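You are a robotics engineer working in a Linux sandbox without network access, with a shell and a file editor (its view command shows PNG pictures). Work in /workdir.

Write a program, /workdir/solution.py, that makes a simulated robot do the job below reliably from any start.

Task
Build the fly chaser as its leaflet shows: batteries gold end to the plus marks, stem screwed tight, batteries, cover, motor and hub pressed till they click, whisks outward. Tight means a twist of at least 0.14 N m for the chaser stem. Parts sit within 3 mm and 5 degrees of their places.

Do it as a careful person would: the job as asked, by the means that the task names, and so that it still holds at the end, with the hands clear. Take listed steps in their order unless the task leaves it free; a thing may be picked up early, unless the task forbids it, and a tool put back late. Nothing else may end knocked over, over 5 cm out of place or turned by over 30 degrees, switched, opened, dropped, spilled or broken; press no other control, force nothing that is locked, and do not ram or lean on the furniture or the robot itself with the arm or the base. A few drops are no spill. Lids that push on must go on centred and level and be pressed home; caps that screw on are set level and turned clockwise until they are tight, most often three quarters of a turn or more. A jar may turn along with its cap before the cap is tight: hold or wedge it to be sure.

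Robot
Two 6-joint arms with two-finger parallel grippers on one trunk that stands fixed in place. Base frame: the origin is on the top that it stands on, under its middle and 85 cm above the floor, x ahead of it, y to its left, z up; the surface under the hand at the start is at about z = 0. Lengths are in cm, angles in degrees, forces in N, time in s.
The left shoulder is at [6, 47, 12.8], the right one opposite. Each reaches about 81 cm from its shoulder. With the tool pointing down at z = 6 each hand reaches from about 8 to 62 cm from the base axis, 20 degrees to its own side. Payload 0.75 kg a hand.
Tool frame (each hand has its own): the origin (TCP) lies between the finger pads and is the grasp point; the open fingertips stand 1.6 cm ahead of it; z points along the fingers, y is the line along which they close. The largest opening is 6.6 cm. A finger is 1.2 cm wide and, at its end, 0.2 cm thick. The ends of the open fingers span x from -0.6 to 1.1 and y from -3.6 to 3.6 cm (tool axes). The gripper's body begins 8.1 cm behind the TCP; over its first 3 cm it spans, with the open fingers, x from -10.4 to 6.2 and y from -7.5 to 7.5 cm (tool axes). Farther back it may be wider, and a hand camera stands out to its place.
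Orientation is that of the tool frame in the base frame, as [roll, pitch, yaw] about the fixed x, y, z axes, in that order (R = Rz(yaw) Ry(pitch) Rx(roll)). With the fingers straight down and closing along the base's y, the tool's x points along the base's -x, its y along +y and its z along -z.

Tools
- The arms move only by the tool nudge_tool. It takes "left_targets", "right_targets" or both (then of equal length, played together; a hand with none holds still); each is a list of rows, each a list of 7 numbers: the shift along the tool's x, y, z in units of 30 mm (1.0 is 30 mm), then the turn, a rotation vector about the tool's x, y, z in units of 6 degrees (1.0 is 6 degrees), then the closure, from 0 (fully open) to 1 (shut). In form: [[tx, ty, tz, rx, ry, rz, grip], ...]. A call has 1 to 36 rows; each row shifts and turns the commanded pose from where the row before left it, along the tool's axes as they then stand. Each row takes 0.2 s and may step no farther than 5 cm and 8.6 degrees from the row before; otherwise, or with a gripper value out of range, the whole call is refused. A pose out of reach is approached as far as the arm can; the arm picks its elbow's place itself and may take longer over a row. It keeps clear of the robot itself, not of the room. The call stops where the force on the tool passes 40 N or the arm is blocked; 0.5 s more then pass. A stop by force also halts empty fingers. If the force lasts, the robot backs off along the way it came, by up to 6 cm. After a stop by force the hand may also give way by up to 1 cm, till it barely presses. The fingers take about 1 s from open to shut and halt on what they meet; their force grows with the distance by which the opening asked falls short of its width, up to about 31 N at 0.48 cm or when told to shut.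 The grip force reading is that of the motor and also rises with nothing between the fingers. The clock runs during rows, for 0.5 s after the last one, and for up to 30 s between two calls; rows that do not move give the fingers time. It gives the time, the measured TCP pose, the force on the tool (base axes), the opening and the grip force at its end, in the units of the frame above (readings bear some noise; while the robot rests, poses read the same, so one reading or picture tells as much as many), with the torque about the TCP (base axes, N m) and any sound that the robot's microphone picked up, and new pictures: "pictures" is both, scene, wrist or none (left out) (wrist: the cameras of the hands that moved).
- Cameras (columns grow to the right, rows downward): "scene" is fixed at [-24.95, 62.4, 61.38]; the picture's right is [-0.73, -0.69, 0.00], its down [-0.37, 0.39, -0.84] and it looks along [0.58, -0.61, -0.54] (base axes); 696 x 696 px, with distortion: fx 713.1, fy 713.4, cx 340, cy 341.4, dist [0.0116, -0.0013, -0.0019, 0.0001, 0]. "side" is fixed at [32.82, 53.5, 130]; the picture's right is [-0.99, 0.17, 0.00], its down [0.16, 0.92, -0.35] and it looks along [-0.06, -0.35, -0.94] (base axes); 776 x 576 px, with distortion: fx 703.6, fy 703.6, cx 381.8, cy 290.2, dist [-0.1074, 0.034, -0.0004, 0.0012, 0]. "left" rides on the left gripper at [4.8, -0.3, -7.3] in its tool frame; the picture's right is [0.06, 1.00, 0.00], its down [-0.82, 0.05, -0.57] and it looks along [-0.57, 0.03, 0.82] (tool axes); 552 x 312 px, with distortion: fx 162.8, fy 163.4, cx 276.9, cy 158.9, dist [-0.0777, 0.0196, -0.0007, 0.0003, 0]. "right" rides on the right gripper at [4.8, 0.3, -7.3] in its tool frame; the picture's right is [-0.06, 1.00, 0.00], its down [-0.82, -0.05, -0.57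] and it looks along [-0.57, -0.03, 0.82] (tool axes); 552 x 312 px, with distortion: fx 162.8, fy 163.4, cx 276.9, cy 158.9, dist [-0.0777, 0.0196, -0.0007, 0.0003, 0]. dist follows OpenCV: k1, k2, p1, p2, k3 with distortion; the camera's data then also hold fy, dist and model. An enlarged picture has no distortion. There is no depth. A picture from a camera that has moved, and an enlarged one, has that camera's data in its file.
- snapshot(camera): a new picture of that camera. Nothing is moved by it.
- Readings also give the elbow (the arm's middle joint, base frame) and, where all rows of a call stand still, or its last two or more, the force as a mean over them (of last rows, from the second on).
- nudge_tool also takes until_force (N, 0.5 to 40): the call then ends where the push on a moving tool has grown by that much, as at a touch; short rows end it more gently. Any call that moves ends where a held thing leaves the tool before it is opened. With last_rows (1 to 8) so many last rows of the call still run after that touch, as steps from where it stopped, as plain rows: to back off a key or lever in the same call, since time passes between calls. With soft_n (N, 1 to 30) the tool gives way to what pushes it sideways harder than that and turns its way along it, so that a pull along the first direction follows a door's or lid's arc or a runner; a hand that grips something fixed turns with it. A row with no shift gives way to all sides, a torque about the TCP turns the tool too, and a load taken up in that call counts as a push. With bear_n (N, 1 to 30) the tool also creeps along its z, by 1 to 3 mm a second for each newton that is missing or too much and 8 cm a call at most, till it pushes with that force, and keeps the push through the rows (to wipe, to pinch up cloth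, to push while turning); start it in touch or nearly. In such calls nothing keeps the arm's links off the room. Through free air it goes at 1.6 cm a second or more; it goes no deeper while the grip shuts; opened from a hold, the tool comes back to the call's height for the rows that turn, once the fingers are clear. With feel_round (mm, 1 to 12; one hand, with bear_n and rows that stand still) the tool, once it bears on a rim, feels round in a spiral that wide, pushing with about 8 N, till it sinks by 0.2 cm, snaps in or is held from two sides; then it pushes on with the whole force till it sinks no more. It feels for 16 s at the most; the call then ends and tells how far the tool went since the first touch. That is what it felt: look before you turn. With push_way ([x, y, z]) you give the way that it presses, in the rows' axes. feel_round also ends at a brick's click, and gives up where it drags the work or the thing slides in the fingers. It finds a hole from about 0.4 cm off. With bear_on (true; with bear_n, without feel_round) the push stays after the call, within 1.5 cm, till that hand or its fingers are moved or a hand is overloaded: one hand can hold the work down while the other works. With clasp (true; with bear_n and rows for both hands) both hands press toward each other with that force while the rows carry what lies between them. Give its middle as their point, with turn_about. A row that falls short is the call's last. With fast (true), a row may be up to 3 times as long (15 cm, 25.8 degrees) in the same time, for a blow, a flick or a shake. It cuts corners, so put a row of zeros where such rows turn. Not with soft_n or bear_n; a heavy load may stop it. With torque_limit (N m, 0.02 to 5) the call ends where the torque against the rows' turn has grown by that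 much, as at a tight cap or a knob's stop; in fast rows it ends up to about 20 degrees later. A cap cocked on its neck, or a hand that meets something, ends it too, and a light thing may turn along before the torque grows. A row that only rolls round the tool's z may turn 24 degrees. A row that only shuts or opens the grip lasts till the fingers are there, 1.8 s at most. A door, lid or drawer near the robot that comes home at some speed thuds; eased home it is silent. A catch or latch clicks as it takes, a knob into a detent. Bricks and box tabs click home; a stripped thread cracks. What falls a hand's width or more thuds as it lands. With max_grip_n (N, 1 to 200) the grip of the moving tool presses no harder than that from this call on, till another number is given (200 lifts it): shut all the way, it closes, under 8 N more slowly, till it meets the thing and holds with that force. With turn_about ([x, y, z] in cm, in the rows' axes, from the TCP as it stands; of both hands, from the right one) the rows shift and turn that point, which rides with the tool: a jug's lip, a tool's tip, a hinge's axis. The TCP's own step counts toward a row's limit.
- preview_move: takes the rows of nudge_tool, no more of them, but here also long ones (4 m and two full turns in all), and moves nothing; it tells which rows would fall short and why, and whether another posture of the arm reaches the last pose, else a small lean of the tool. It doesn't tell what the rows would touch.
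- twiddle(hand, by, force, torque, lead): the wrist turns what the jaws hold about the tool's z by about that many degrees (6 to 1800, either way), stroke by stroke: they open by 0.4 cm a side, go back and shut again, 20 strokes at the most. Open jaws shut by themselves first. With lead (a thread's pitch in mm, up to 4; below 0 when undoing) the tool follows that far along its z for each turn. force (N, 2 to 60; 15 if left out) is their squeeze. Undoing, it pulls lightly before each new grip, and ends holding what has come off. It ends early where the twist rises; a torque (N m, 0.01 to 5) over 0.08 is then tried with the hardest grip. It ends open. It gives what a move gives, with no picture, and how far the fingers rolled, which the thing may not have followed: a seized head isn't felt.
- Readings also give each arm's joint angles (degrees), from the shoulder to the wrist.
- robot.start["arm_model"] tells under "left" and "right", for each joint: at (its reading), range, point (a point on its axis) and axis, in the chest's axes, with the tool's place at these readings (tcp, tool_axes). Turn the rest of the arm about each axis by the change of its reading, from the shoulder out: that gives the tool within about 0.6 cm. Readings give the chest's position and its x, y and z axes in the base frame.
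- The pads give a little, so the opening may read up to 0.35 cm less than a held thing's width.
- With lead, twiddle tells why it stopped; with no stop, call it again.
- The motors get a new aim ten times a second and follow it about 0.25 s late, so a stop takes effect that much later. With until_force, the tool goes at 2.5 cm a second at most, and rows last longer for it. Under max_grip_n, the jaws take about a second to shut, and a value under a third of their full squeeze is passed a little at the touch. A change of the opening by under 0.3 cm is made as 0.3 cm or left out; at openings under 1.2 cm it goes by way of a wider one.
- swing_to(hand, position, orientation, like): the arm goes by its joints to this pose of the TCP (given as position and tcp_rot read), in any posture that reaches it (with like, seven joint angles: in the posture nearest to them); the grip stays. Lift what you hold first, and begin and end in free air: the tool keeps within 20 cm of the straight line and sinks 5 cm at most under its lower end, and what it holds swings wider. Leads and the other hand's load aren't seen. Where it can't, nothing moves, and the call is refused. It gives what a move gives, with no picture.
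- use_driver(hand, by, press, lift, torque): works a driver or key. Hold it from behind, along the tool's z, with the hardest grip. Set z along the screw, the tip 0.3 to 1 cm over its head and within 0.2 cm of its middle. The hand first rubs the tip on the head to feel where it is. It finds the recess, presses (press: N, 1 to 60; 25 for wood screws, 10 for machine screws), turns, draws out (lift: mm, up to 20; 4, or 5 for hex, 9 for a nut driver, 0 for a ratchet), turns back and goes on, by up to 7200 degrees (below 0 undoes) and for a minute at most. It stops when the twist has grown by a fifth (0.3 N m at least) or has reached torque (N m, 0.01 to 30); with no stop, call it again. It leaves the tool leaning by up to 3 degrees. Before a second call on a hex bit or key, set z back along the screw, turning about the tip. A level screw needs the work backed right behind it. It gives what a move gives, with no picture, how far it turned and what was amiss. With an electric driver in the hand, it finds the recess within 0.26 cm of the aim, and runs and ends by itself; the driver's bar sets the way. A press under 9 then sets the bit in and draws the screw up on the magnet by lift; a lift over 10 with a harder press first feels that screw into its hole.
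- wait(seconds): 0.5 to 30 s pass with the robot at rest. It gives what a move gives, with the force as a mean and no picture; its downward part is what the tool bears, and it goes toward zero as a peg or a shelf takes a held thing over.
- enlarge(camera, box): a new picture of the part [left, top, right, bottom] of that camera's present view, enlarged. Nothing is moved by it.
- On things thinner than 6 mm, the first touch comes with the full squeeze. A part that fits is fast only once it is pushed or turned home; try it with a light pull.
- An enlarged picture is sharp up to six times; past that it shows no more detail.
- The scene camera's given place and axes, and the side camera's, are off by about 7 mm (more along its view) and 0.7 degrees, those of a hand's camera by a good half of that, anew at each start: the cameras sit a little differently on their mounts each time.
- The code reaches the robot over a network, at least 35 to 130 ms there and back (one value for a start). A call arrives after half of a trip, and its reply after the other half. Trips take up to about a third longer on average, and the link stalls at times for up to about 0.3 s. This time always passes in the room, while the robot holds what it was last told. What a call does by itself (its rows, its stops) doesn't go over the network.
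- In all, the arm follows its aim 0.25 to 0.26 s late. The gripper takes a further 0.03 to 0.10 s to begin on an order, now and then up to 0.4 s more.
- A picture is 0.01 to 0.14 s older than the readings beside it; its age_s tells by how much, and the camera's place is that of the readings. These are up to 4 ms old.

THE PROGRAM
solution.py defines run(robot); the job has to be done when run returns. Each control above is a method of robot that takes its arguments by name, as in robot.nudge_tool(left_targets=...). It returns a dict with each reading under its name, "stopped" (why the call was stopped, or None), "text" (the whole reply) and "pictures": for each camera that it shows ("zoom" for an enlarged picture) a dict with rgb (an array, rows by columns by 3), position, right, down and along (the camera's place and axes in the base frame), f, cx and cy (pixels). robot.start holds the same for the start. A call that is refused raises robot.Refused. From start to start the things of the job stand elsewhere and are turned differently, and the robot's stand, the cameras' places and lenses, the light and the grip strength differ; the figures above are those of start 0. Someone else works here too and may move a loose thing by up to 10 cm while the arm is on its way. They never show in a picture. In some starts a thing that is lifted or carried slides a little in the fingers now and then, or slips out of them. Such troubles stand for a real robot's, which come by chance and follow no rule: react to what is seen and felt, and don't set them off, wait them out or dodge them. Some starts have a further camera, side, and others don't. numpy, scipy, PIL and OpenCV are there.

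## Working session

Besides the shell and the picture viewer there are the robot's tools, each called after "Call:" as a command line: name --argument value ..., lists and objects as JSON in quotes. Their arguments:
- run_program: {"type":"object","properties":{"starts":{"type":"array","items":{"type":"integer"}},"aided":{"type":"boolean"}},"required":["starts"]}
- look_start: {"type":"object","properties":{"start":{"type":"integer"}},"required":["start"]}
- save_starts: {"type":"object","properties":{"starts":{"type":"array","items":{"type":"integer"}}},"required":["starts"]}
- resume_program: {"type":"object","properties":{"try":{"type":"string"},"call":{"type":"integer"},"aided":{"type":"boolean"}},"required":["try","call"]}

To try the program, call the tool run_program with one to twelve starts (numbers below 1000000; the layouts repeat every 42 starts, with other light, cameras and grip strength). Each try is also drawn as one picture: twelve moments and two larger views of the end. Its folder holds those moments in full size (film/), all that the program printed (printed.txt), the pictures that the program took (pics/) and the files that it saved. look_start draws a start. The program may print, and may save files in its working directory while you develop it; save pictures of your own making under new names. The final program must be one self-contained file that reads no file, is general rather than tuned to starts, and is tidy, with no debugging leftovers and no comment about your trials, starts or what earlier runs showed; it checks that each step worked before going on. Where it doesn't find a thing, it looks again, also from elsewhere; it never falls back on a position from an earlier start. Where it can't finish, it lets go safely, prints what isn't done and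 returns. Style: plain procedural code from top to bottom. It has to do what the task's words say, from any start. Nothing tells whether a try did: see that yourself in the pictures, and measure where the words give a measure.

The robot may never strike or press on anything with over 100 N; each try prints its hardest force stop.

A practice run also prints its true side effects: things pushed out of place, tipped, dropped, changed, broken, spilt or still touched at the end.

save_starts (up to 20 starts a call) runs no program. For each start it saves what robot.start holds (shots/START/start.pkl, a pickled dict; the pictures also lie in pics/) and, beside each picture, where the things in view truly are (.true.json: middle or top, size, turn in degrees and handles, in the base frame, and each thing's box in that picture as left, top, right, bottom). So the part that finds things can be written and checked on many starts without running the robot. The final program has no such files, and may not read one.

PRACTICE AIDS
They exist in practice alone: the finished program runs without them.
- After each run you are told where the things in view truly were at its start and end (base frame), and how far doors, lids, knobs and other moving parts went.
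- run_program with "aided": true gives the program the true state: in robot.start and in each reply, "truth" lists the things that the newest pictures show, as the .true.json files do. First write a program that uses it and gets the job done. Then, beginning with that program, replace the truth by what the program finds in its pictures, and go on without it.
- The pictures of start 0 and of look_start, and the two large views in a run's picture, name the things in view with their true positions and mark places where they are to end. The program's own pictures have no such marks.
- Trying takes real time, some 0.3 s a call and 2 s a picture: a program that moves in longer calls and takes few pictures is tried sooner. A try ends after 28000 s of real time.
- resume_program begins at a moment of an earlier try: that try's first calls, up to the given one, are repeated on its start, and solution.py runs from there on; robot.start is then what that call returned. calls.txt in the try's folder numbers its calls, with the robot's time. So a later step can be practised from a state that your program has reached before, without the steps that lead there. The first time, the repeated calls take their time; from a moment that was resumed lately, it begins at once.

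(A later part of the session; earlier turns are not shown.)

```bash
cd /workdir; cat > dev/tab.py <<'E'
import json,glob,pickle
import collections
other=collections.Counter()
for s in range(42):
    try: st=pickle.load(open(f'shots/{s}/start.pkl','rb'))
    except: continue
    th={}
    for f in glob.glob(f'shots/{s}/pics/*.true.json'):
        for t in json.load(open(f))['things']:
            th[(t['name'],tuple(t['centre']))]=t
    r=lambda v:[round(float(a)) for a in v] if v is not None else None
    print('==',s,r(st['pictures']['scene']['position']),r(st['pictures'].get('side',{}).get('position')),r(st['left_position']),r(st['right_position']), [r(st['arm_model'][h]['point'][1]) for h in('left','right')], st['chest position'])
    o=[]
    for k,t in sorted(th.items()):
        n=t['name']
        if any(w in n for w in('chaser','fly whisk','battery cover','motor head','hub','parts board')):
            o.append(f"{n.split()[-1][:4]} {r(t['centre'])} y{t['yaw']:.0f} t{t['tilt']}".replace(', ',','))
        else: other[n]+=1
    print('  ','; '.join(o))
print(other)
E
python3 dev/tab.py
```

```text
== 0 [-25, 62, 61] [33, 54, 130] [31, 17, 25] [34, -11, 26] [[6, 47, 0], [6, -47, 0]] [0.01, 0.02, 12.79]
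   cove [22,-14,3] y-156 t0; batt [23,29,2] y61 t11; batt [49,34,1] y117 t6; stem [38,-14,8] y90 t0; base [23,0,3] y-18 t2; leaf [58,-10,13] y-90 t0; head [46,-15,2] y20 t90; whis [33,30,2] y146 t90; whis [40,16,2] y116 t1; hub [30,-22,2] y-155 t0; boar [32,1,2] y-90 t0
== 1 [-24, -61, 77] [-1, -11, 112] [27, 33, 35] [39, -47, 20] [[6, 47, 0], [6, -47, 0]] [0.01, 0.01, 12.8]
   cove [29,-14,3] y31 t0; batt [23,39,2] y77 t11; batt [28,43,1] y83 t16; stem [33,-4,8] y90 t0; base [22,5,3] y179 t0; head [38,-5,2] y-137 t90; whis [26,27,2] y-84 t14; whis [32,42,1] y93 t12; hub [17,-21,1] y84 t11
== 2 [3, -70, 80] [-14, -27, 141] [29, 35, 26] [39, -47, 20] [[6, 47, 0], [6, -47, 0]] [-0.01, -0.0, 12.82]
   cove [26,0,3] y-89 t0; batt [22,40,2] y-120 t11; batt [23,46,2] y43 t11; stem [38,1,8] y91 t0; base [26,21,3] y-24 t0; head [44,10,2] y-117 t90; whis [32,37,2] y-89 t0; whis [38,38,2] y-89 t0; hub [29,-7,2] y36 t0
== 3 [113, -38, 142] [-13, 48, 84] [36, 27, 23] [35, -4, 22] [[6, 47, 0], [6, -47, 0]] [-0.01, 0.0, 12.8]
   cove [27,-9,3] y-113 t0; batt [22,38,1] y-78 t18; batt [28,26,2] y95 t11; stem [38,-9,8] y90 t0; base [27,13,3] y12 t0; leaf [57,-5,13] y-90 t0; head [42,-4,2] y-111 t90; whis [32,27,2] y-90 t0; whis [40,18,1] y-99 t9; hub [34,-24,2] y27 t0; boar [32,6,2] y-90 t0
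== 4 [91, 37, 112] [7, -18, 99] [37, 27, 27] [29, -2, 22] [[6, 47, 0], [6, -47, 0]] [0.01, -0.01, 12.8]
   cove [34,-23,3] y160 t0; batt [21,38,1] y98 t13; batt [26,19,2] y-112 t0; stem [38,-9,8] y90 t0; base [20,8,3] y-156 t4; leaf [58,-4,13] y-90 t0; head [37,6,2] y113 t90; whis [32,27,2] y-90 t0; whis [42,34,1] y123 t9; hub [24,-20,2] y-15 t0; boar [32,6,2] y-90 t0
== 5 [-28, -83, 112] [2, -25, 113] [36, 42, 29] [39, -47, 20] [[6, 47, 0], [6, -47, 0]] [0.02, -0.0, 12.8]
   cove [26,-3,3] y2 t0; batt [22,34,2] y-157 t11; batt [48,46,1] y-73 t22; stem [38,1,8] y90 t0; base [30,18,3] y-132 t0; head [39,-5,2] y166 t90; whis [32,37,2] y-90 t0; whis [39,37,2] y-90 t0; hub [23,-14,2] y149 t0
== 6 [-11, -31, 88] [-80, -109, 62] [34, 25, 28] [35, -5, 22] [[6, 47, 0], [6, -47, 0]] [-0.0, 0.0, 12.81]
   cove [20,-11,3] y58 t9; batt [30,28,2] y116 t11; batt [38,37,2] y-53 t11; stem [38,-9,8] y91 t0; base [25,11,3] y169 t0; leaf [58,-4,13] y-90 t0; head [41,6,2] y164 t90; whis [19,26,1] y87 t90; whis [41,23,2] y130 t72; hub [32,-14,2] y176 t0; boar [32,6,2] y-89 t0
== 7 [-28, 50, 63] [-11, -6, 97] [34, 9, 25] [40, -30, 23] [[6, 47, 0], [6, -47, 0]] [-0.01, 0.01, 12.8]
   cove [25,-32,3] y-12 t0; batt [37,30,1] y-176 t136; batt [45,21,1] y-170 t16; stem [38,-19,8] y90 t0; base [21,-13,3] y165 t2; leaf [58,-15,13] y-88 t0; head [40,-24,2] y-165 t90; whis [25,21,1] y-29 t3; whis [39,17,2] y-90 t0; hub [36,-34,2] y-90 t0; boar [32,-4,2] y-90 t0
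== 8 [-23, -50, 67] [7, 17, 100] [31, 28, 28] [34, -8, 22] [[6, 47, 0], [6, -47, 0]] [0.01, 0.0, 12.78]
   cove [25,-11,3] y-95 t0; batt [17,27,2] y-32 t11; batt [22,23,2] y-105 t11; stem [33,-9,8] y90 t0; base [16,10,3] y32 t4; leaf [51,-4,13] y-90 t0; head [34,8,2] y-116 t90; whis [27,27,2] y-90 t0; whis [34,27,2] y-90 t0; hub [23,-24,2] y36 t0; boar [27,6,2] y-90 t0
== 9 [-33, -98, 123] [7, -13, 99] [36, 29, 26] [29, -2, 22] [[6, 47, 0], [6, -47, 0]] [-0.01, 0.02, 12.8]
   cove [24,-9,3] y150 t0; batt [20,38,1] y71 t132; batt [37,31,2] y104 t11; stem [38,-9,8] y90 t0; base [22,8,3] y-61 t0; leaf [57,-4,13] y-89 t0; head [40,-19,2] y-180 t90; whis [33,27,2] y-90 t0; whis [44,28,2] y-118 t90; hub [34,-20,2] y-19 t0; boar [33,6,2] y-90 t0
== 10 [-35, 53, 63] [-13, 6, 134] [35, 30, 28] [28, -7, 28] [[6, 47, 0], [6, -47, 0]] [-0.02, -0.0, 12.78]
   cove [15,-12,3] y56 t9; batt [11,33,1] y-86 t54; batt [22,34,2] y-77 t11; stem [33,-9,8] y90 t0; base [28,4,3] y-71 t0; leaf [54,-2,13] y-89 t0; head [35,-18,2] y-136 t90; whis [30,26,2] y-76 t0; whis [42,24,1] y-105 t178; hub [19,-25,2] y-47 t0; boar [27,6,2] y-90 t0
== 11 [-72, -106, 97] [-13, -20, 137] [37, 30, 27] [35, -6, 22] [[6, 47, 0], [6, -47, 0]] [0.0, 0.01, 12.8]
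   cove [30,-10,3] y146 t0; batt [19,25,1] y-86 t56; batt [22,35,2] y-114 t11; stem [38,-9,8] y90 t0; base [24,6,3] y57 t0; leaf [58,-5,13] y-89 t0; head [46,-26,2] y-43 t90; whis [32,27,2] y-90 t0; whis [42,27,2] y-150 t10; hub [30,-21,2] y-69 t0; boar [32,6,2] y-90 t0
== 12 [84, 41, 116] [-112, -199, 148] [33, 13, 23] [32, -14, 22] [[6, 47, 0], [6, -47, 0]] [-0.02, -0.0, 12.79]
   cove [20,-18,3] y24 t10; batt [15,17,1] y-61 t115; batt [33,9,2] y169 t11; stem [38,-19,8] y90 t0; base [35,-4,3] y-173 t0; leaf [58,-14,13] y-90 t0; head [47,-27,2] y13 t90; whis [36,17,2] y-154 t90; whis [41,31,1] y175 t178; hub [32,-30,2] y-110 t0; boar [32,-4,2] y-90 t0
== 13 [50, -38, 92] [-18, 2, 136] [34, 25, 25] [29, -1, 22] [[6, 47, 0], [6, -47, 0]] [0.01, 0.02, 12.79]
   cove [23,-9,3] y28 t0; batt [22,30,2] y128 t11; batt [24,39,1] y-57 t169; stem [38,-9,8] y90 t0; base [31,6,3] y44 t0; leaf [58,-4,13] y-90 t0; head [46,-23,2] y-51 t99; whis [32,23,2] y-54 t0; whis [44,27,1] y-63 t12; hub [32,-12,2] y-120 t0; boar [32,6,2] y-90 t0
== 14 [78, -14, 83] [3, -8, 102] [31, 29, 32] [29, 0, 22] [[6, 47, 0], [6, -47, 0]] [-0.0, 0.01, 12.82]
   cove [26,-16,3] y-177 t0; batt [26,38,1] y13 t79; batt [27,23,2] y-133 t11; stem [38,-9,8] y90 t0; base [35,14,3] y9 t0; leaf [59,-5,13] y-89 t0; head [48,-17,2] y-18 t90; whis [20,35,0] y88 t9; whis [38,29,1] y-162 t5; hub [20,-22,1] y87 t0; boar [32,6,2] y-90 t0
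== 15 [-20, -59, 78] [1, 0, 111] [33, 42, 29] [39, -47, 20] [[6, 47, 0], [6, -47, 0]] [0.0, -0.0, 12.8]
   cove [27,0,3] y77 t0; batt [26,46,2] y26 t11; batt [27,30,2] y67 t34; stem [38,1,8] y90 t0; base [27,20,3] y170 t0; head [42,-13,2] y88 t90; whis [33,35,2] y86 t2; whis [39,37,2] y-90 t0; hub [30,-15,2] y-49 t0
== 16 [55, -61, 68] [-45, 60, 102] [31, 18, 25] [27, -10, 27] [[6, 47, 0], [6, -47, 0]] [0.01, 0.01, 12.8]
   cove [23,-19,3] y176 t0; batt [14,20,1] y53 t108; batt [45,28,1] y92 t11; stem [38,-14,8] y90 t0; base [36,0,3] y-98 t0; leaf [58,-7,13] y-87 t0; head [42,-28,2] y94 t90; whis [20,27,1] y111 t12; whis [28,20,1] y-82 t9; hub [31,-28,2] y91 t0; boar [32,1,2] y-90 t0
== 17 [-50, -62, 84] [-17, 15, 137] [30, 29, 29] [29, -1, 22] [[6, 47, 0], [6, -47, 0]] [-0.01, 0.0, 12.8]
   cove [21,-5,3] y50 t0; batt [15,28,1] y-54 t74; batt [43,25,2] y72 t11; stem [38,-4,8] y90 t0; base [30,14,3] y125 t0; leaf [58,0,13] y-90 t0; head [45,-14,2] y-78 t76; whis [27,44,1] y107 t10; whis [39,32,2] y-90 t0; hub [28,-17,2] y86 t0; boar [32,11,2] y-90 t0
== 18 [-15, 48, 79] [-23, 4, 128] [36, 22, 23] [27, -9, 28] [[6, 47, 0], [6, -47, 0]] [-0.01, 0.01, 12.82]
   cove [23,-16,3] y-27 t0; batt [23,35,1] y-14 t124; batt [25,22,2] y-89 t6; stem [38,-14,8] y90 t0; base [30,2,3] y115 t0; head [40,5,2] y-134 t90; whis [32,22,2] y-90 t0; whis [44,20,1] y-70 t12; hub [23,-25,2] y140 t0; boar [32,1,2] y-90 t0
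== 19 [84, -15, 68] [-10, 21, 98] [31, 32, 26] [29, 0, 22] [[6, 47, 0], [6, -47, 0]] [0.01, -0.01, 12.81]
   cove [26,-3,3] y-27 t0; batt [18,45,1] y-122 t79; batt [21,28,2] y119 t11; stem [38,-4,8] y90 t0; base [22,19,3] y-179 t2; leaf [56,0,13] y-90 t0; head [40,1,2] y-171 t90; whis [31,41,1] y99 t20; whis [35,30,2] y3 t0; hub [25,-18,2] y27 t0; boar [32,11,2] y-90 t0
== 20 [82, 66, 108] [7, 19, 103] [30, 19, 29] [34, -7, 22] [[6, 47, 0], [6, -47, 0]] [-0.01, 0.02, 12.8]
   cove [23,-12,3] y-165 t0; batt [21,28,2] y-95 t11; batt [37,41,1] y-164 t136; stem [36,-9,8] y88 t0; base [22,3,3] y-164 t2; leaf [58,-5,13] y-89 t0; head [40,-14,2] y122 t90; whis [23,39,1] y35 t7; whis [41,22,1] y-120 t5; hub [26,-22,2] y-62 t0; boar [31,6,2] y-92 t0
== 21 [-29, -70, 118] [-6, -6, 113] [29, 30, 34] [39, -47, 20] [[6, 47, 0], [6, -47, 0]] [0.0, 0.01, 12.8]
   cove [26,2,3] y81 t0; batt [15,31,1] y105 t79; batt [35,53,1] y-32 t72; stem [38,1,8] y90 t0; base [22,17,3] y123 t0; head [42,-3,2] y121 t90; whis [32,34,2] y-102 t2; whis [46,40,1] y-95 t90; hub [30,-7,2] y-179 t0
== 22 [-22, -62, 72] [-9, 3, 107] [34, 47, 29] [39, -47, 20] [[6, 47, 0], [6, -47, 0]] [-0.01, -0.02, 12.79]
   cove [30,2,3] y33 t0; batt [17,36,1] y-58 t88; batt [25,32,2] y-90 t4; stem [38,1,8] y90 t0; base [34,21,3] y-6 t0; head [40,9,2] y126 t90; whis [32,41,2] y-78 t4; whis [39,37,2] y-90 t0; hub [29,-13,2] y-113 t0
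== 23 [-21, 42, 79] [51, 7, 134] [33, 25, 26] [28, -4, 26] [[6, 47, 0], [6, -47, 0]] [0.02, 0.01, 12.8]
   cove [20,-9,3] y57 t9; batt [20,25,1] y14 t13; batt [41,19,2] y-20 t11; stem [38,-9,8] y90 t0; base [25,6,3] y-172 t1; leaf [56,-4,13] y-88 t0; head [40,-17,2] y53 t90; whis [25,20,2] y171 t15; whis [43,30,2] y131 t1; hub [20,-25,1] y-164 t14; boar [32,6,2] y-90 t0
== 24 [34, 86, 62] [-12, -1, 100] [29, 20, 27] [34, -7, 22] [[6, 47, 0], [6, -47, 0]] [0.01, -0.0, 12.83]
   cove [30,-12,3] y-161 t0; batt [21,30,2] y-62 t11; batt [34,44,1] y-172 t132; stem [38,-9,8] y90 t0; base [30,10,3] y100 t0; leaf [58,-4,13] y-90 t0; head [40,-24,2] y127 t90; whis [32,27,2] y-90 t0; whis [39,27,2] y-90 t0; hub [33,-24,2] y-137 t0; boar [32,6,2] y-90 t0
== 25 [94, -60, 95] [-10, -14, 136] [34, 24, 26] [29, -1, 22] [[6, 47, 0], [6, -47, 0]] [0.02, -0.02, 12.8]
   cove [35,-16,3] y-168 t0; batt [20,27,1] y94 t0; batt [27,29,2] y104 t11; stem [38,-9,8] y90 t0; base [29,10,3] y-139 t0; leaf [58,-4,13] y-90 t0; head [45,-24,2] y-71 t78; whis [32,27,2] y-90 t0; whis [39,27,2] y-90 t0; hub [26,-15,2] y124 t0; boar [32,6,2] y-90 t0
== 26 [84, 80, 86] [5, 2, 99] [31, 17, 23] [34, -11, 22] [[6, 47, 0], [6, -47, 0]] [-0.01, -0.01, 12.8]
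   cove [27,-10,3] y-89 t0; batt [24,18,2] y135 t11; batt [44,29,1] y14 t17; stem [38,-9,8] y91 t0; base [24,6,3] y120 t0; leaf [58,-5,13] y-85 t0; head [40,2,2] y-130 t90; whis [32,27,2] y-108 t1; whis [38,27,2] y-89 t0; hub [29,-24,2] y-90 t0; boar [32,6,2] y-89 t0
== 27 [90, -7, 66] [-2, -14, 97] [33, 11, 23] [31, -16, 23] [[6, 47, 0], [6, -47, 0]] [-0.02, 0.01, 12.81]
   cove [29,-15,3] y-84 t0; batt [21,15,2] y83 t11; batt [25,21,2] y-91 t6; stem [38,-14,8] y90 t0; base [20,1,3] y-107 t7; leaf [59,-8,13] y-87 t0; head [43,-23,2] y-135 t90; whis [31,18,2] y-94 t0; whis [41,18,2] y104 t5; hub [31,-24,2] y55 t0; boar [32,1,2] y-90 t0
== 28 [70, -76, 90] [9, -7, 98] [35, 22, 23] [28, -4, 25] [[6, 47, 0], [6, -47, 0]] [0.01, 0.01, 12.81]
   cove [24,-11,3] y-162 t0; batt [22,30,2] y114 t0; batt [50,23,1] y80 t167; stem [38,-9,8] y90 t0; base [27,4,3] y-179 t0; leaf [58,-4,13] y-90 t0; head [47,-9,2] y0 t90; whis [32,28,2] y76 t5; whis [39,27,2] y-90 t0; hub [31,-24,2] y-163 t0; boar [32,6,2] y-90 t0
== 29 [-23, 69, 108] [46, 25, 97] [33, 12, 22] [31, -17, 23] [[6, 47, 0], [6, -47, 0]] [0.0, 0.0, 12.79]
   cove [34,-22,3] y-77 t0; batt [16,28,1] y89 t29; batt [26,36,2] y71 t11; stem [38,-9,8] y90 t0; base [24,-8,3] y15 t1; leaf [59,-5,13] y-90 t0; head [43,-15,2] y113 t90; whis [24,17,1] y-43 t5; whis [32,27,2] y-90 t0; hub [23,-21,2] y172 t0; boar [32,6,2] y-90 t0
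== 30 [73, 44, 78] [8, -3, 103] [32, 27, 23] [35, -4, 22] [[6, 47, 0], [6, -47, 0]] [0.02, -0.01, 12.8]
   cove [20,-24,2] y88 t6; batt [22,31,2] y-114 t11; batt [31,29,2] y89 t11; stem [38,-9,8] y90 t0; base [21,5,3] y-45 t5; leaf [58,-4,13] y-90 t0; head [47,-11,2] y16 t90; whis [39,37,1] y95 t13; whis [44,30,1] y96 t6; hub [32,-10,2] y26 t0; boar [32,6,2] y-90 t0
== 31 [86, -18, 71] [-18, -3, 130] [35, 23, 23] [34, -9, 22] [[6, 47, 0], [6, -47, 0]] [-0.01, 0.0, 12.79]
   cove [30,-8,3] y-117 t0; batt [24,36,2] y108 t11; batt [27,26,2] y-4 t11; stem [38,-9,8] y90 t0; base [33,7,3] y139 t0; leaf [58,-4,13] y-91 t0; head [42,-20,2] y131 t90; whis [32,27,2] y-90 t0; whis [43,25,1] y106 t5; hub [32,-21,2] y-19 t0; boar [32,6,2] y-90 t0
== 32 [-20, 43, 78] [-18, -20, 131] [32, 14, 23] [32, -14, 23] [[6, 47, 0], [6, -47, 0]] [0.01, -0.02, 12.8]
   cove [24,-19,3] y1 t0; batt [18,28,1] y-106 t116; batt [21,20,2] y127 t11; stem [38,-19,8] y90 t0; base [33,-1,3] y89 t0; leaf [56,-15,13] y-87 t0; head [41,-3,2] y-176 t90; whis [32,17,2] y-90 t0; whis [40,18,2] y-100 t1; hub [29,-33,2] y26 t0; boar [32,-4,2] y-90 t0
== 33 [70, -22, 83] [-4, -28, 129] [34, 30, 26] [29, -2, 22] [[6, 47, 0], [6, -47, 0]] [0.01, -0.02, 12.78]
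   cove [32,-9,3] y-95 t0; batt [28,33,2] y-93 t11; batt [51,20,1] y-101 t162; stem [38,-9,8] y91 t0; base [34,12,3] y-171 t0; leaf [59,-5,13] y-87 t0; head [40,-22,2] y-142 t90; whis [20,26,1] y-99 t12; whis [32,28,2] y-89 t0; hub [30,-19,2] y-115 t0; boar [33,6,2] y-89 t0
== 34 [-9, -40, 84] [-7, 22, 101] [35, 24, 23] [34, -11, 22] [[6, 47, 0], [6, -47, 0]] [-0.02, -0.01, 12.81]
   cove [29,-18,3] y41 t0; batt [21,28,2] y-154 t11; batt [22,39,1] y-166 t137; stem [33,-9,8] y90 t0; base [16,-1,3] y-172 t2; leaf [53,-4,13] y-90 t0; head [37,-17,2] y172 t90; whis [30,36,1] y71 t12; whis [37,22,1] y-87 t9; hub [15,-17,1] y54 t15; boar [27,6,2] y-90 t0
== 35 [69, 39, 76] [-12, 10, 95] [28, 22, 31] [33, -11, 22] [[6, 47, 0], [6, -47, 0]] [0.0, 0.03, 12.81]
   cove [21,-10,3] y20 t0; batt [20,32,1] y-1 t15; batt [23,26,2] y27 t11; stem [38,-9,8] y90 t0; base [21,3,3] y15 t3; leaf [56,-4,13] y-89 t0; head [36,-21,2] y133 t90; whis [32,27,2] y-90 t0; whis [39,27,2] y-90 t0; hub [28,-27,1] y19 t90; boar [32,6,2] y-90 t0
== 36 [88, -24, 114] [3, -11, 96] [32, 16, 23] [33, -12, 22] [[6, 47, 0], [6, -47, 0]] [0.0, -0.01, 12.79]
   cove [21,-25,2] y3 t6; batt [27,23,2] y-96 t11; batt [30,36,2] y179 t0; stem [38,-9,8] y91 t0; base [31,8,3] y-80 t0; leaf [58,-4,13] y-94 t0; head [39,-4,2] y165 t90; whis [32,27,2] y-89 t0; whis [39,19,2] y-91 t11; hub [33,-25,2] y-9 t0; boar [32,6,2] y-89 t0
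== 37 [-27, -51, 81] [-3, 11, 111] [28, 31, 31] [40, -47, 20] [[6, 47, 0], [6, -47, 0]] [0.0, -0.01, 12.8]
   cove [26,0,3] y-90 t0; batt [27,44,2] y-86 t11; batt [33,38,2] y39 t11; stem [38,1,8] y90 t0; base [25,15,3] y58 t0; head [41,7,2] y-96 t90; whis [20,45,0] y68 t10; whis [42,47,0] y-5 t9; hub [28,-12,2] y-87 t0; boar [32,16,2] y-90 t0
== 38 [120, -8, 146] [-16, -20, 128] [32, 14, 23] [34, -9, 22] [[6, 47, 0], [6, -47, 0]] [-0.01, 0.01, 12.8]
   cove [29,-15,3] y-91 t0; batt [21,29,2] y-69 t11; batt [50,17,1] y122 t121; stem [38,-14,8] y90 t0; base [21,7,3] y134 t5; leaf [58,-9,13] y-89 t0; head [43,-6,2] y40 t90; whis [33,29,2] y-105 t3; whis [41,24,2] y-95 t1; hub [26,-28,2] y-21 t0; boar [32,1,2] y-90 t0
== 39 [82, 50, 119] [-11, -24, 132] [29, 20, 28] [33, -12, 25] [[6, 47, 0], [6, -47, 0]] [-0.01, -0.01, 12.8]
   cove [24,-14,3] y-26 t0; batt [21,26,2] y-150 t11; batt [29,17,2] y-70 t11; stem [38,-14,8] y90 t0; base [29,7,3] y-5 t0; leaf [59,-9,13] y-90 t0; head [45,-27,2] y-54 t76; whis [33,32,1] y80 t13; whis [44,25,1] y-75 t90; hub [32,-22,2] y-148 t0; boar [32,1,2] y-90 t0
== 40 [112, -7, 97] [-19, 18, 129] [36, 21, 23] [28, -6, 28] [[6, 47, 0], [6, -47, 0]] [-0.01, -0.0, 12.8]
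   cove [29,-9,3] y-3 t0; batt [25,22,2] y-90 t4; batt [27,36,2] y-78 t11; stem [38,-9,8] y90 t0; base [22,11,3] y-10 t2; leaf [59,-5,13] y-90 t0; head [39,-23,2] y-166 t90; whis [32,27,2] y-90 t0; whis [41,21,2] y91 t90; hub [28,-27,1] y165 t90; boar [32,6,2] y-90 t0
== 41 [70, -36, 74] [0, 0, 99] [34, 25, 23] [28, -8, 26] [[6, 47, 0], [6, -47, 0]] [-0.01, -0.01, 12.8]
   cove [20,-21,3] y113 t8; batt [21,20,2] y-29 t11; batt [27,21,2] y120 t11; stem [38,-9,8] y90 t0; base [22,5,3] y131 t0; leaf [58,-5,13] y-89 t0; head [38,-24,2] y173 t90; whis [32,27,2] y-90 t0; whis [42,25,1] y-101 t9; hub [35,-15,2] y166 t0; boar [32,6,2] y-90 t0
Counter({'market dial scale pan': 39, 'cookie can lid': 36, 'market dial scale': 34, 'label printer print button': 30, 'order card': 22, 'label printer roll cover': 15, 'impulse bag sealer press arm': 11, 'wafer rolls bag': 8, 'impulse bag sealer': 7, 'impulse bag sealer film dial': 7, 'ribbon reel': 7, 'empty cookie can': 6, 'label printer': 2})
```

```bash
cd /workdir; cat > solution.py <<'E'
import numpy as np, cv2, pickle
def proj(p,P):
    d=np.array(P)-p['position']
    z=d@p['along']
    return np.array([p['cx']+p['f']*(d@p['right'])/z,p['cy']+p['f']*(d@p['down'])/z]),z
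def run(robot):
    s=robot.start
    print(s.keys())
    print(s['truth'])
    th=s['truth']
    th=th['things'] if isinstance(th,dict) and 'things' in th else th
    for cam in ('scene','side'):
        p=s['pictures'][cam]
        for t in th:
            n=t['name']
            if any(w in n for w in('chaser','fly whisk','battery cover','motor head','hub')):
                u,z=proj(p,t['centre'])
                h=max(58,0.6*max(t['size'])*p['f']/z)
                try:
                    r=robot.enlarge(camera=cam,box=[int(u[0]-h),int(u[1]-h),int(u[0]+h),int(u[1]+h)])
                except robot.Refused as e:
                    print(e); continue
                q=r['pictures']['zoom']
                print(cam,n,{a:(b if a!='rgb' else b.shape) for a,b in q.items()},r['text'])
E
```

```text
(no output)
```

Call:
run_program --starts '[2]' --aided true

```text
start 2: the program ran to its end; ended at 2 s after 18 calls; force stops 0; side effects: none; picture: runs/004_start2/film.png
truly, at the start (base frame, cm): fly chaser base middle [25.8, 20.7, 2.9], turned -24.0 degrees; pink fly whisk middle [31.5, 37.4, 2.4], turned -89.0 degrees; pink fly whisk middle [38.0, 37.5, 2.4], turned -89.0 degrees; chaser battery middle [22.8, 46.2, 1.5], turned 43.0 degrees; chaser battery middle [22.0, 39.7, 1.5], turned -120.0 degrees; battery cover middle [26.2, 0.4, 2.8], turned -89.0 degrees; chaser stem middle [37.7, 1.2, 7.5], turned 91.0 degrees; motor head middle [43.6, 10.3, 2.4], turned -117.0 degrees; red rotor hub middle [29.4, -7.0, 1.6], turned 36.0 degrees; impulse bag sealer film dial middle [49.9, -49.5, 5.6], turned to 0.0 degrees (shut 0.0, open 90.0); wafer rolls bag middle [31.9, -38.9, 1.3]; impulse bag sealer press arm middle [55.0, -31.4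, 13.2], turned to -24.0 degrees (shut -24.0, open 0.0); impulse bag sealer middle [50.0, -35.0, 4.3], turned -90.0 degrees; ribbon reel middle [47.0, -65.0, 1.1], turned 90.0 degrees; market dial scale pan middle [56.8, 38.8, 20.3], slid to 0.0 (shut 0.0, open 1.6); cookie can lid middle [26.5, 53.5, 0.2], turned 90.0 degrees
truly, at the end (base frame, cm): fly chaser base middle [25.8, 20.7, 2.9], turned -24.0 degrees; pink fly whisk middle [31.5, 37.4, 2.4], turned -89.0 degrees; pink fly whisk middle [38.0, 37.5, 2.4], turned -89.0 degrees; chaser battery middle [22.8, 46.2, 1.5], turned 43.0 degrees; chaser battery middle [22.0, 39.7, 1.5], turned -120.0 degrees; battery cover middle [26.2, 0.4, 2.8], turned -89.0 degrees; chaser stem middle [37.7, 1.2, 7.5], turned 91.0 degrees; motor head middle [43.6, 10.3, 2.4], turned -117.0 degrees; red rotor hub middle [29.4, -7.0, 1.6], turned 36.0 degrees; impulse bag sealer film dial middle [49.9, -49.5, 5.6], turned to 0.0 degrees (shut 0.0, open 90.0); wafer rolls bag middle [31.9, -38.9, 1.3]; impulse bag sealer press arm middle [55.0, -31.4, 13.2], turned to -24.0 degrees (shut -24.0, open 0.0); impulse bag sealer middle [50.0, -35.0, 4.3], turned -90.0 degrees; ribbon reel middle [47.0, -65.0, 1.1], turned 90.0 degrees; market dial scale pan middle [56.8, 38.8, 20.3], slid to 0.0 (shut 0.0, open 1.6); cookie can lid middle [26.5, 53.5, 0.2], turned 90.0 degrees
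truly, parts that move: impulse bag sealer film dial turns from 0 (shut) to 90 (open) degrees: 0 at the start, 0 to 0 on the way, 0 at the end; impulse bag sealer press arm turns from -24 (shut) to 0 (open) degrees: -24 at the start, -24 to -24 on the way, -24 at the end; market dial scale pan slides from 0 (shut) to 16 (open) mm: 0 at the start, 0 to 0 on the way, 0 at the end
array([ 0.7515, -0.6597,  0.    ]), 'down': array([-0.5974, -0.6804, -0.4244]), 'along': array([ 0.28  ,  0.3189, -0.9055]), 'f': 3484.6, 'cx': 561.4, 'cy': 558.3, 'age_s': 0.091, 'rgb': (577, 776, 3)} 4.95 times; it has an f, cx and cy of its own
side pink fly whisk {'position': array([-14.33, -26.68, 141.09]), 'right': array([ 0.7515, -0.6597,  0.    ]), 'down': array([-0.5974, -0.6804, -0.4244]), 'along': array([ 0.28  ,  0.3189, -0.9055]), 'f': 3482.0, 'cx': 456.9, 'cy': 642.3, 'age_s': 0.057, 'rgb': (577, 776, 3)} 4.95 times; it has an f, cx and cy of its own
side chaser battery {'position': array([-14.33, -26.68, 141.09]), 'right': array([ 0.7515, -0.6597,  0.    ]), 'down': array([-0.5974, -0.6804, -0.4244]), 'along': array([ 0.28  ,  0.3189, -0.9055]), 'f': 3474.4, 'cx': 829.5, 'cy': 563.1, 'age_s': 0.08, 'rgb': (577, 776, 3)} 4.94 times; it has an f, cx and cy of its own
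side chaser battery {'position': array([-14.33, -26.68, 141.09]), 'right': array([ 0.7515, -0.6597,  0.    ]), 'down': array([-0.5974, -0.6804, -0.4244]), 'along': array([ 0.28  ,  0.3189, -0.9055]), 'f': 3482.0, 'cx': 755.3, 'cy': 458.7, 'age_s': 0.046, 'rgb': (577, 776, 3)} 4.95 times; it has an f, cx and cy of its own
side battery cover {'position': array([-14.33, -26.68, 141.09]), 'right': array([ 0.7515, -0.6597,  0.    ]), 'down': array([-0.5974, -0.6804, -0.4244]), 'along': array([ 0.28  ,  0.3189, -0.9055]), 'f': 3471.8, 'cx': 89.1, 'cy': -92.7, 'age_s': 0.059, 'rgb': (577, 776, 3)} 4.93 times; it has an f, cx and cy of its own
side chaser stem {'position': array([-14.33, -26.68, 141.09]), 'right': array([ 0.7515, -0.6597,  0.    ]), 'down': array([-0.5974, -0.6804, -0.4244]), 'along': array([ 0.28  ,  0.3189, -0.9055]), 'f': 3479.4, 'cx': -110.1, 'cy': 130.2, 'age_s': 0.092, 'rgb': (577, 776, 3)} 4.95 times; it has an f, cx and cy of its own
side motor head {'position': array([-14.33, -26.68, 141.09]), 'right': array([ 0.7515, -0.6597,  0.    ]), 'down': array([-0.5974, -0.6804, -0.4244]), 'along': array([ 0.28  ,  0.3189, -0.9055]), 'f': 3484.6, 'cx': -45.4, 'cy': 309.4, 'age_s': 0.048, 'rgb': (577, 776, 3)} 4.95 times; it has an f, cx and cy of its own
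side red rotor hub {'position': array([-14.33, -26.68, 141.09]), 'right': array([ 0.7515, -0.6597,  0.    ]), 'down': array([-0.5974, -0.6804, -0.4244]), 'along': array([ 0.28  ,  0.3189, -0.9055]), 'f': 3456.5, 'cx': -88.2, 'cy': -181.1, 'age_s': 0.071, 'rgb': (577, 776, 3)} 4.91 times; it has an f, cx and cy of its own
```

```bash
cd /workdir; ls -R runs | head -80; head -c 1500 runs/004_start2/printed.txt; cat runs/004_start2/calls.txt
```

```text
runs:
004_start2

runs/004_start2:
calls.txt
film
film.png
pics
printed.txt
solution.py

runs/004_start2/film:
00_0s.png
01_0s.png
02_0s.png
03_0s.png
04_0s.png
05_0s.png
06_2s.png
07_2s.png
08_2s.png
09_2s.png
10_2s.png
11_2s.png

runs/004_start2/pics:
000_left.json
000_left.png
000_right.json
000_right.png
000_scene.json
000_scene.png
000_side.json
000_side.png
001_zoom.json
001_zoom.png
002_zoom.json
002_zoom.png
003_zoom.json
003_zoom.png
004_zoom.json
004_zoom.png
005_zoom.json
005_zoom.png
006_zoom.json
006_zoom.png
007_zoom.json
007_zoom.png
008_zoom.json
008_zoom.png
009_zoom.json
009_zoom.png
010_zoom.json
010_zoom.png
011_zoom.json
011_zoom.png
012_zoom.json
012_zoom.png
013_zoom.json
013_zoom.png
014_zoom.json
014_zoom.png
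015_zoom.json
015_zoom.png
016_zoom.json
016_zoom.png
017_zoom.json
017_zoom.png
018_zoom.json
018_zoom.png
dict_keys(['stopped', 'text', 't', 'left_position', 'left_tcp_rot', 'left_force', 'left_ft_torque', 'left_opening', 'left_grip_force', 'left_joint angles', 'left_elbow', 'right_position', 'right_tcp_rot', 'right_force', 'right_ft_torque', 'right_opening', 'right_grip_force', 'right_joint angles', 'right_elbow', 'chest position', 'chest axes', 'truth', 'pictures', 'arm_model'])
[{'name': 'fly chaser base', 'centre': [25.8, 20.7, 2.9], 'size': [14.6, 9.0, 4.2], 'yaw': -24.0, 'tilt': 0, 'foot_top_z': [0.8, 5.1]}, {'name': 'pink fly whisk', 'centre': [31.5, 37.4, 2.4], 'size': [14.7, 2.8, 2.8], 'yaw': -89.0, 'tilt': 0, 'foot_top_z': [1.0, 3.8]}, {'name': 'pink fly whisk', 'centre': [38.0, 37.5, 2.4], 'size': [14.7, 2.8, 2.8], 'yaw': -89.0, 'tilt': 0, 'foot_top_z': [1.0, 3.8]}, {'name': 'chaser battery', 'centre': [22.8, 46.2, 1.5], 'size': [5.0, 1.4, 1.5], 'yaw': 43.0, 'tilt': 11, 'foot_top_z': [0.7, 2.4]}, {'name': 'chaser battery', 'centre': [22.0, 39.7, 1.5], 'size': [5.0, 1.4, 1.5], 'yaw': -120.0, 'tilt': 11, 'foot_top_z': [0.7, 2.4]}, {'name': 'battery cover', 'centre': [26.2, 0.4, 2.8], 'size': [7.5, 6.7, 3.9], 'yaw': -89.0, 'tilt': 0, 'foot_top_z': [0.8, 4.7]}, {'name': 'chaser stem', 'centre': [37.7, 1.2, 7.5], 'size': [2.2, 2.2, 13.4], 'yaw': 91.0, 'tilt': 0, 'foot_top_z': [0.8, 14.2]}, {'name': 'motor head', 'centre': [43.6, 10.3, 2.4], 'size': [3.4, 3.4, 5.7], 'yaw': -117.0, 'tilt': 90, 'foot_top_z': [0.4, 4.5]}, {'name': 'red rotor hub', 'centre': [29.4, -7.0, 1.6], '1 0.1 s enlarge
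2 0.2 s enlarge
3 0.3 s enlarge
4 0.4 s enlarge
5 0.5 s enlarge
6 0.6 s enlarge
7 0.7 s enlarge
8 0.8 s enlarge
9 0.9 s enlarge
10 1.0 s enlarge
11 1.1 s enlarge
12 1.2 s enlarge
13 1.3 s enlarge
14 1.4 s enlarge
15 1.5 s enlarge
16 1.6 s enlarge
17 1.6 s enlarge
18 1.7 s enlarge
```

View /workdir/runs/004_start2/film.png

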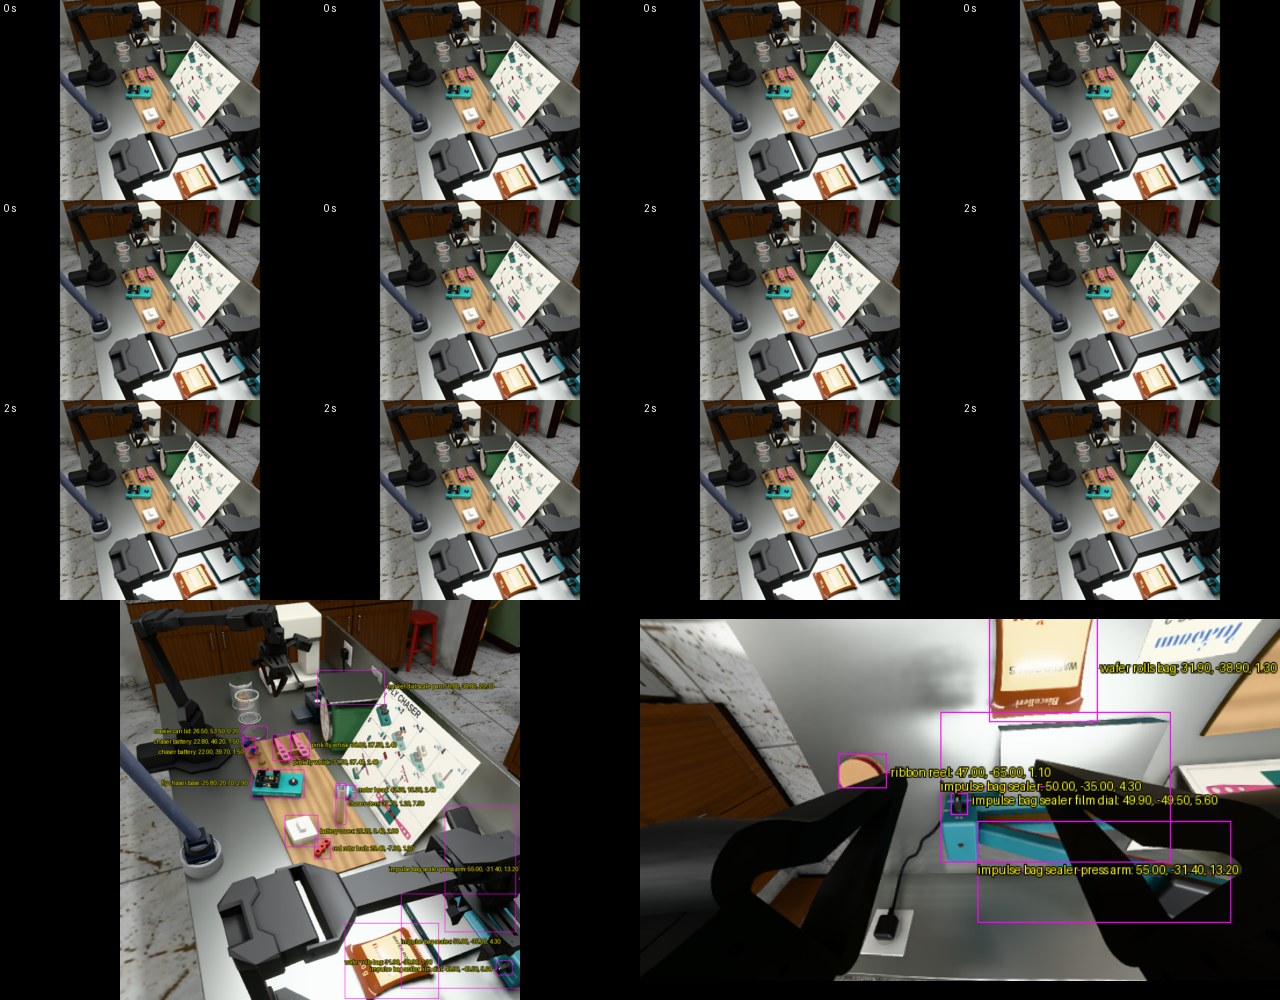

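```bash
cd /workdir; cat > dev/mont.py <<'E'
import sys,cv2,numpy as np,os
# usage: mont.py out cols width files...
out,cols,w=sys.argv[1],int(sys.argv[2]),int(sys.argv[3])
ims=[]
for f in sys.argv[4:]:
    im=cv2.imread(f)
    if im is None: continue
    im=cv2.resize(im,(w,int(im.shape[0]*w/im.shape[1])),interpolation=cv2.INTER_AREA if w<im.shape[1] else cv2.INTER_CUBIC)
    cv2.putText(im,'/'.join(f.split('/')[-3:]).replace('pics/','').replace('.png','')[-34:],(3,12),0,0.42,(0,255,255),1)
    ims.append(im)
rows=[]
for i in range(0,len(ims),cols):
    r=ims[i:i+cols]; h=max(a.shape[0] for a in r)
    r=[np.pad(a,((0,h-a.shape[0]),(0,0),(0,0))) for a in r]
    r+= [np.zeros_like(r[0])]*(cols-len(r))
    rows.append(np.hstack(r))
cv2.imwrite(out,np.vstack(rows))
E
python3 dev/mont.py /tmp/m.png 3 520 runs/004_start2/pics/00[1-9]_zoom.png;python3 dev/mont.py /tmp/m2.png 3 520 runs/004_start2/pics/01*_zoom.png
```

```text
(no output)
```

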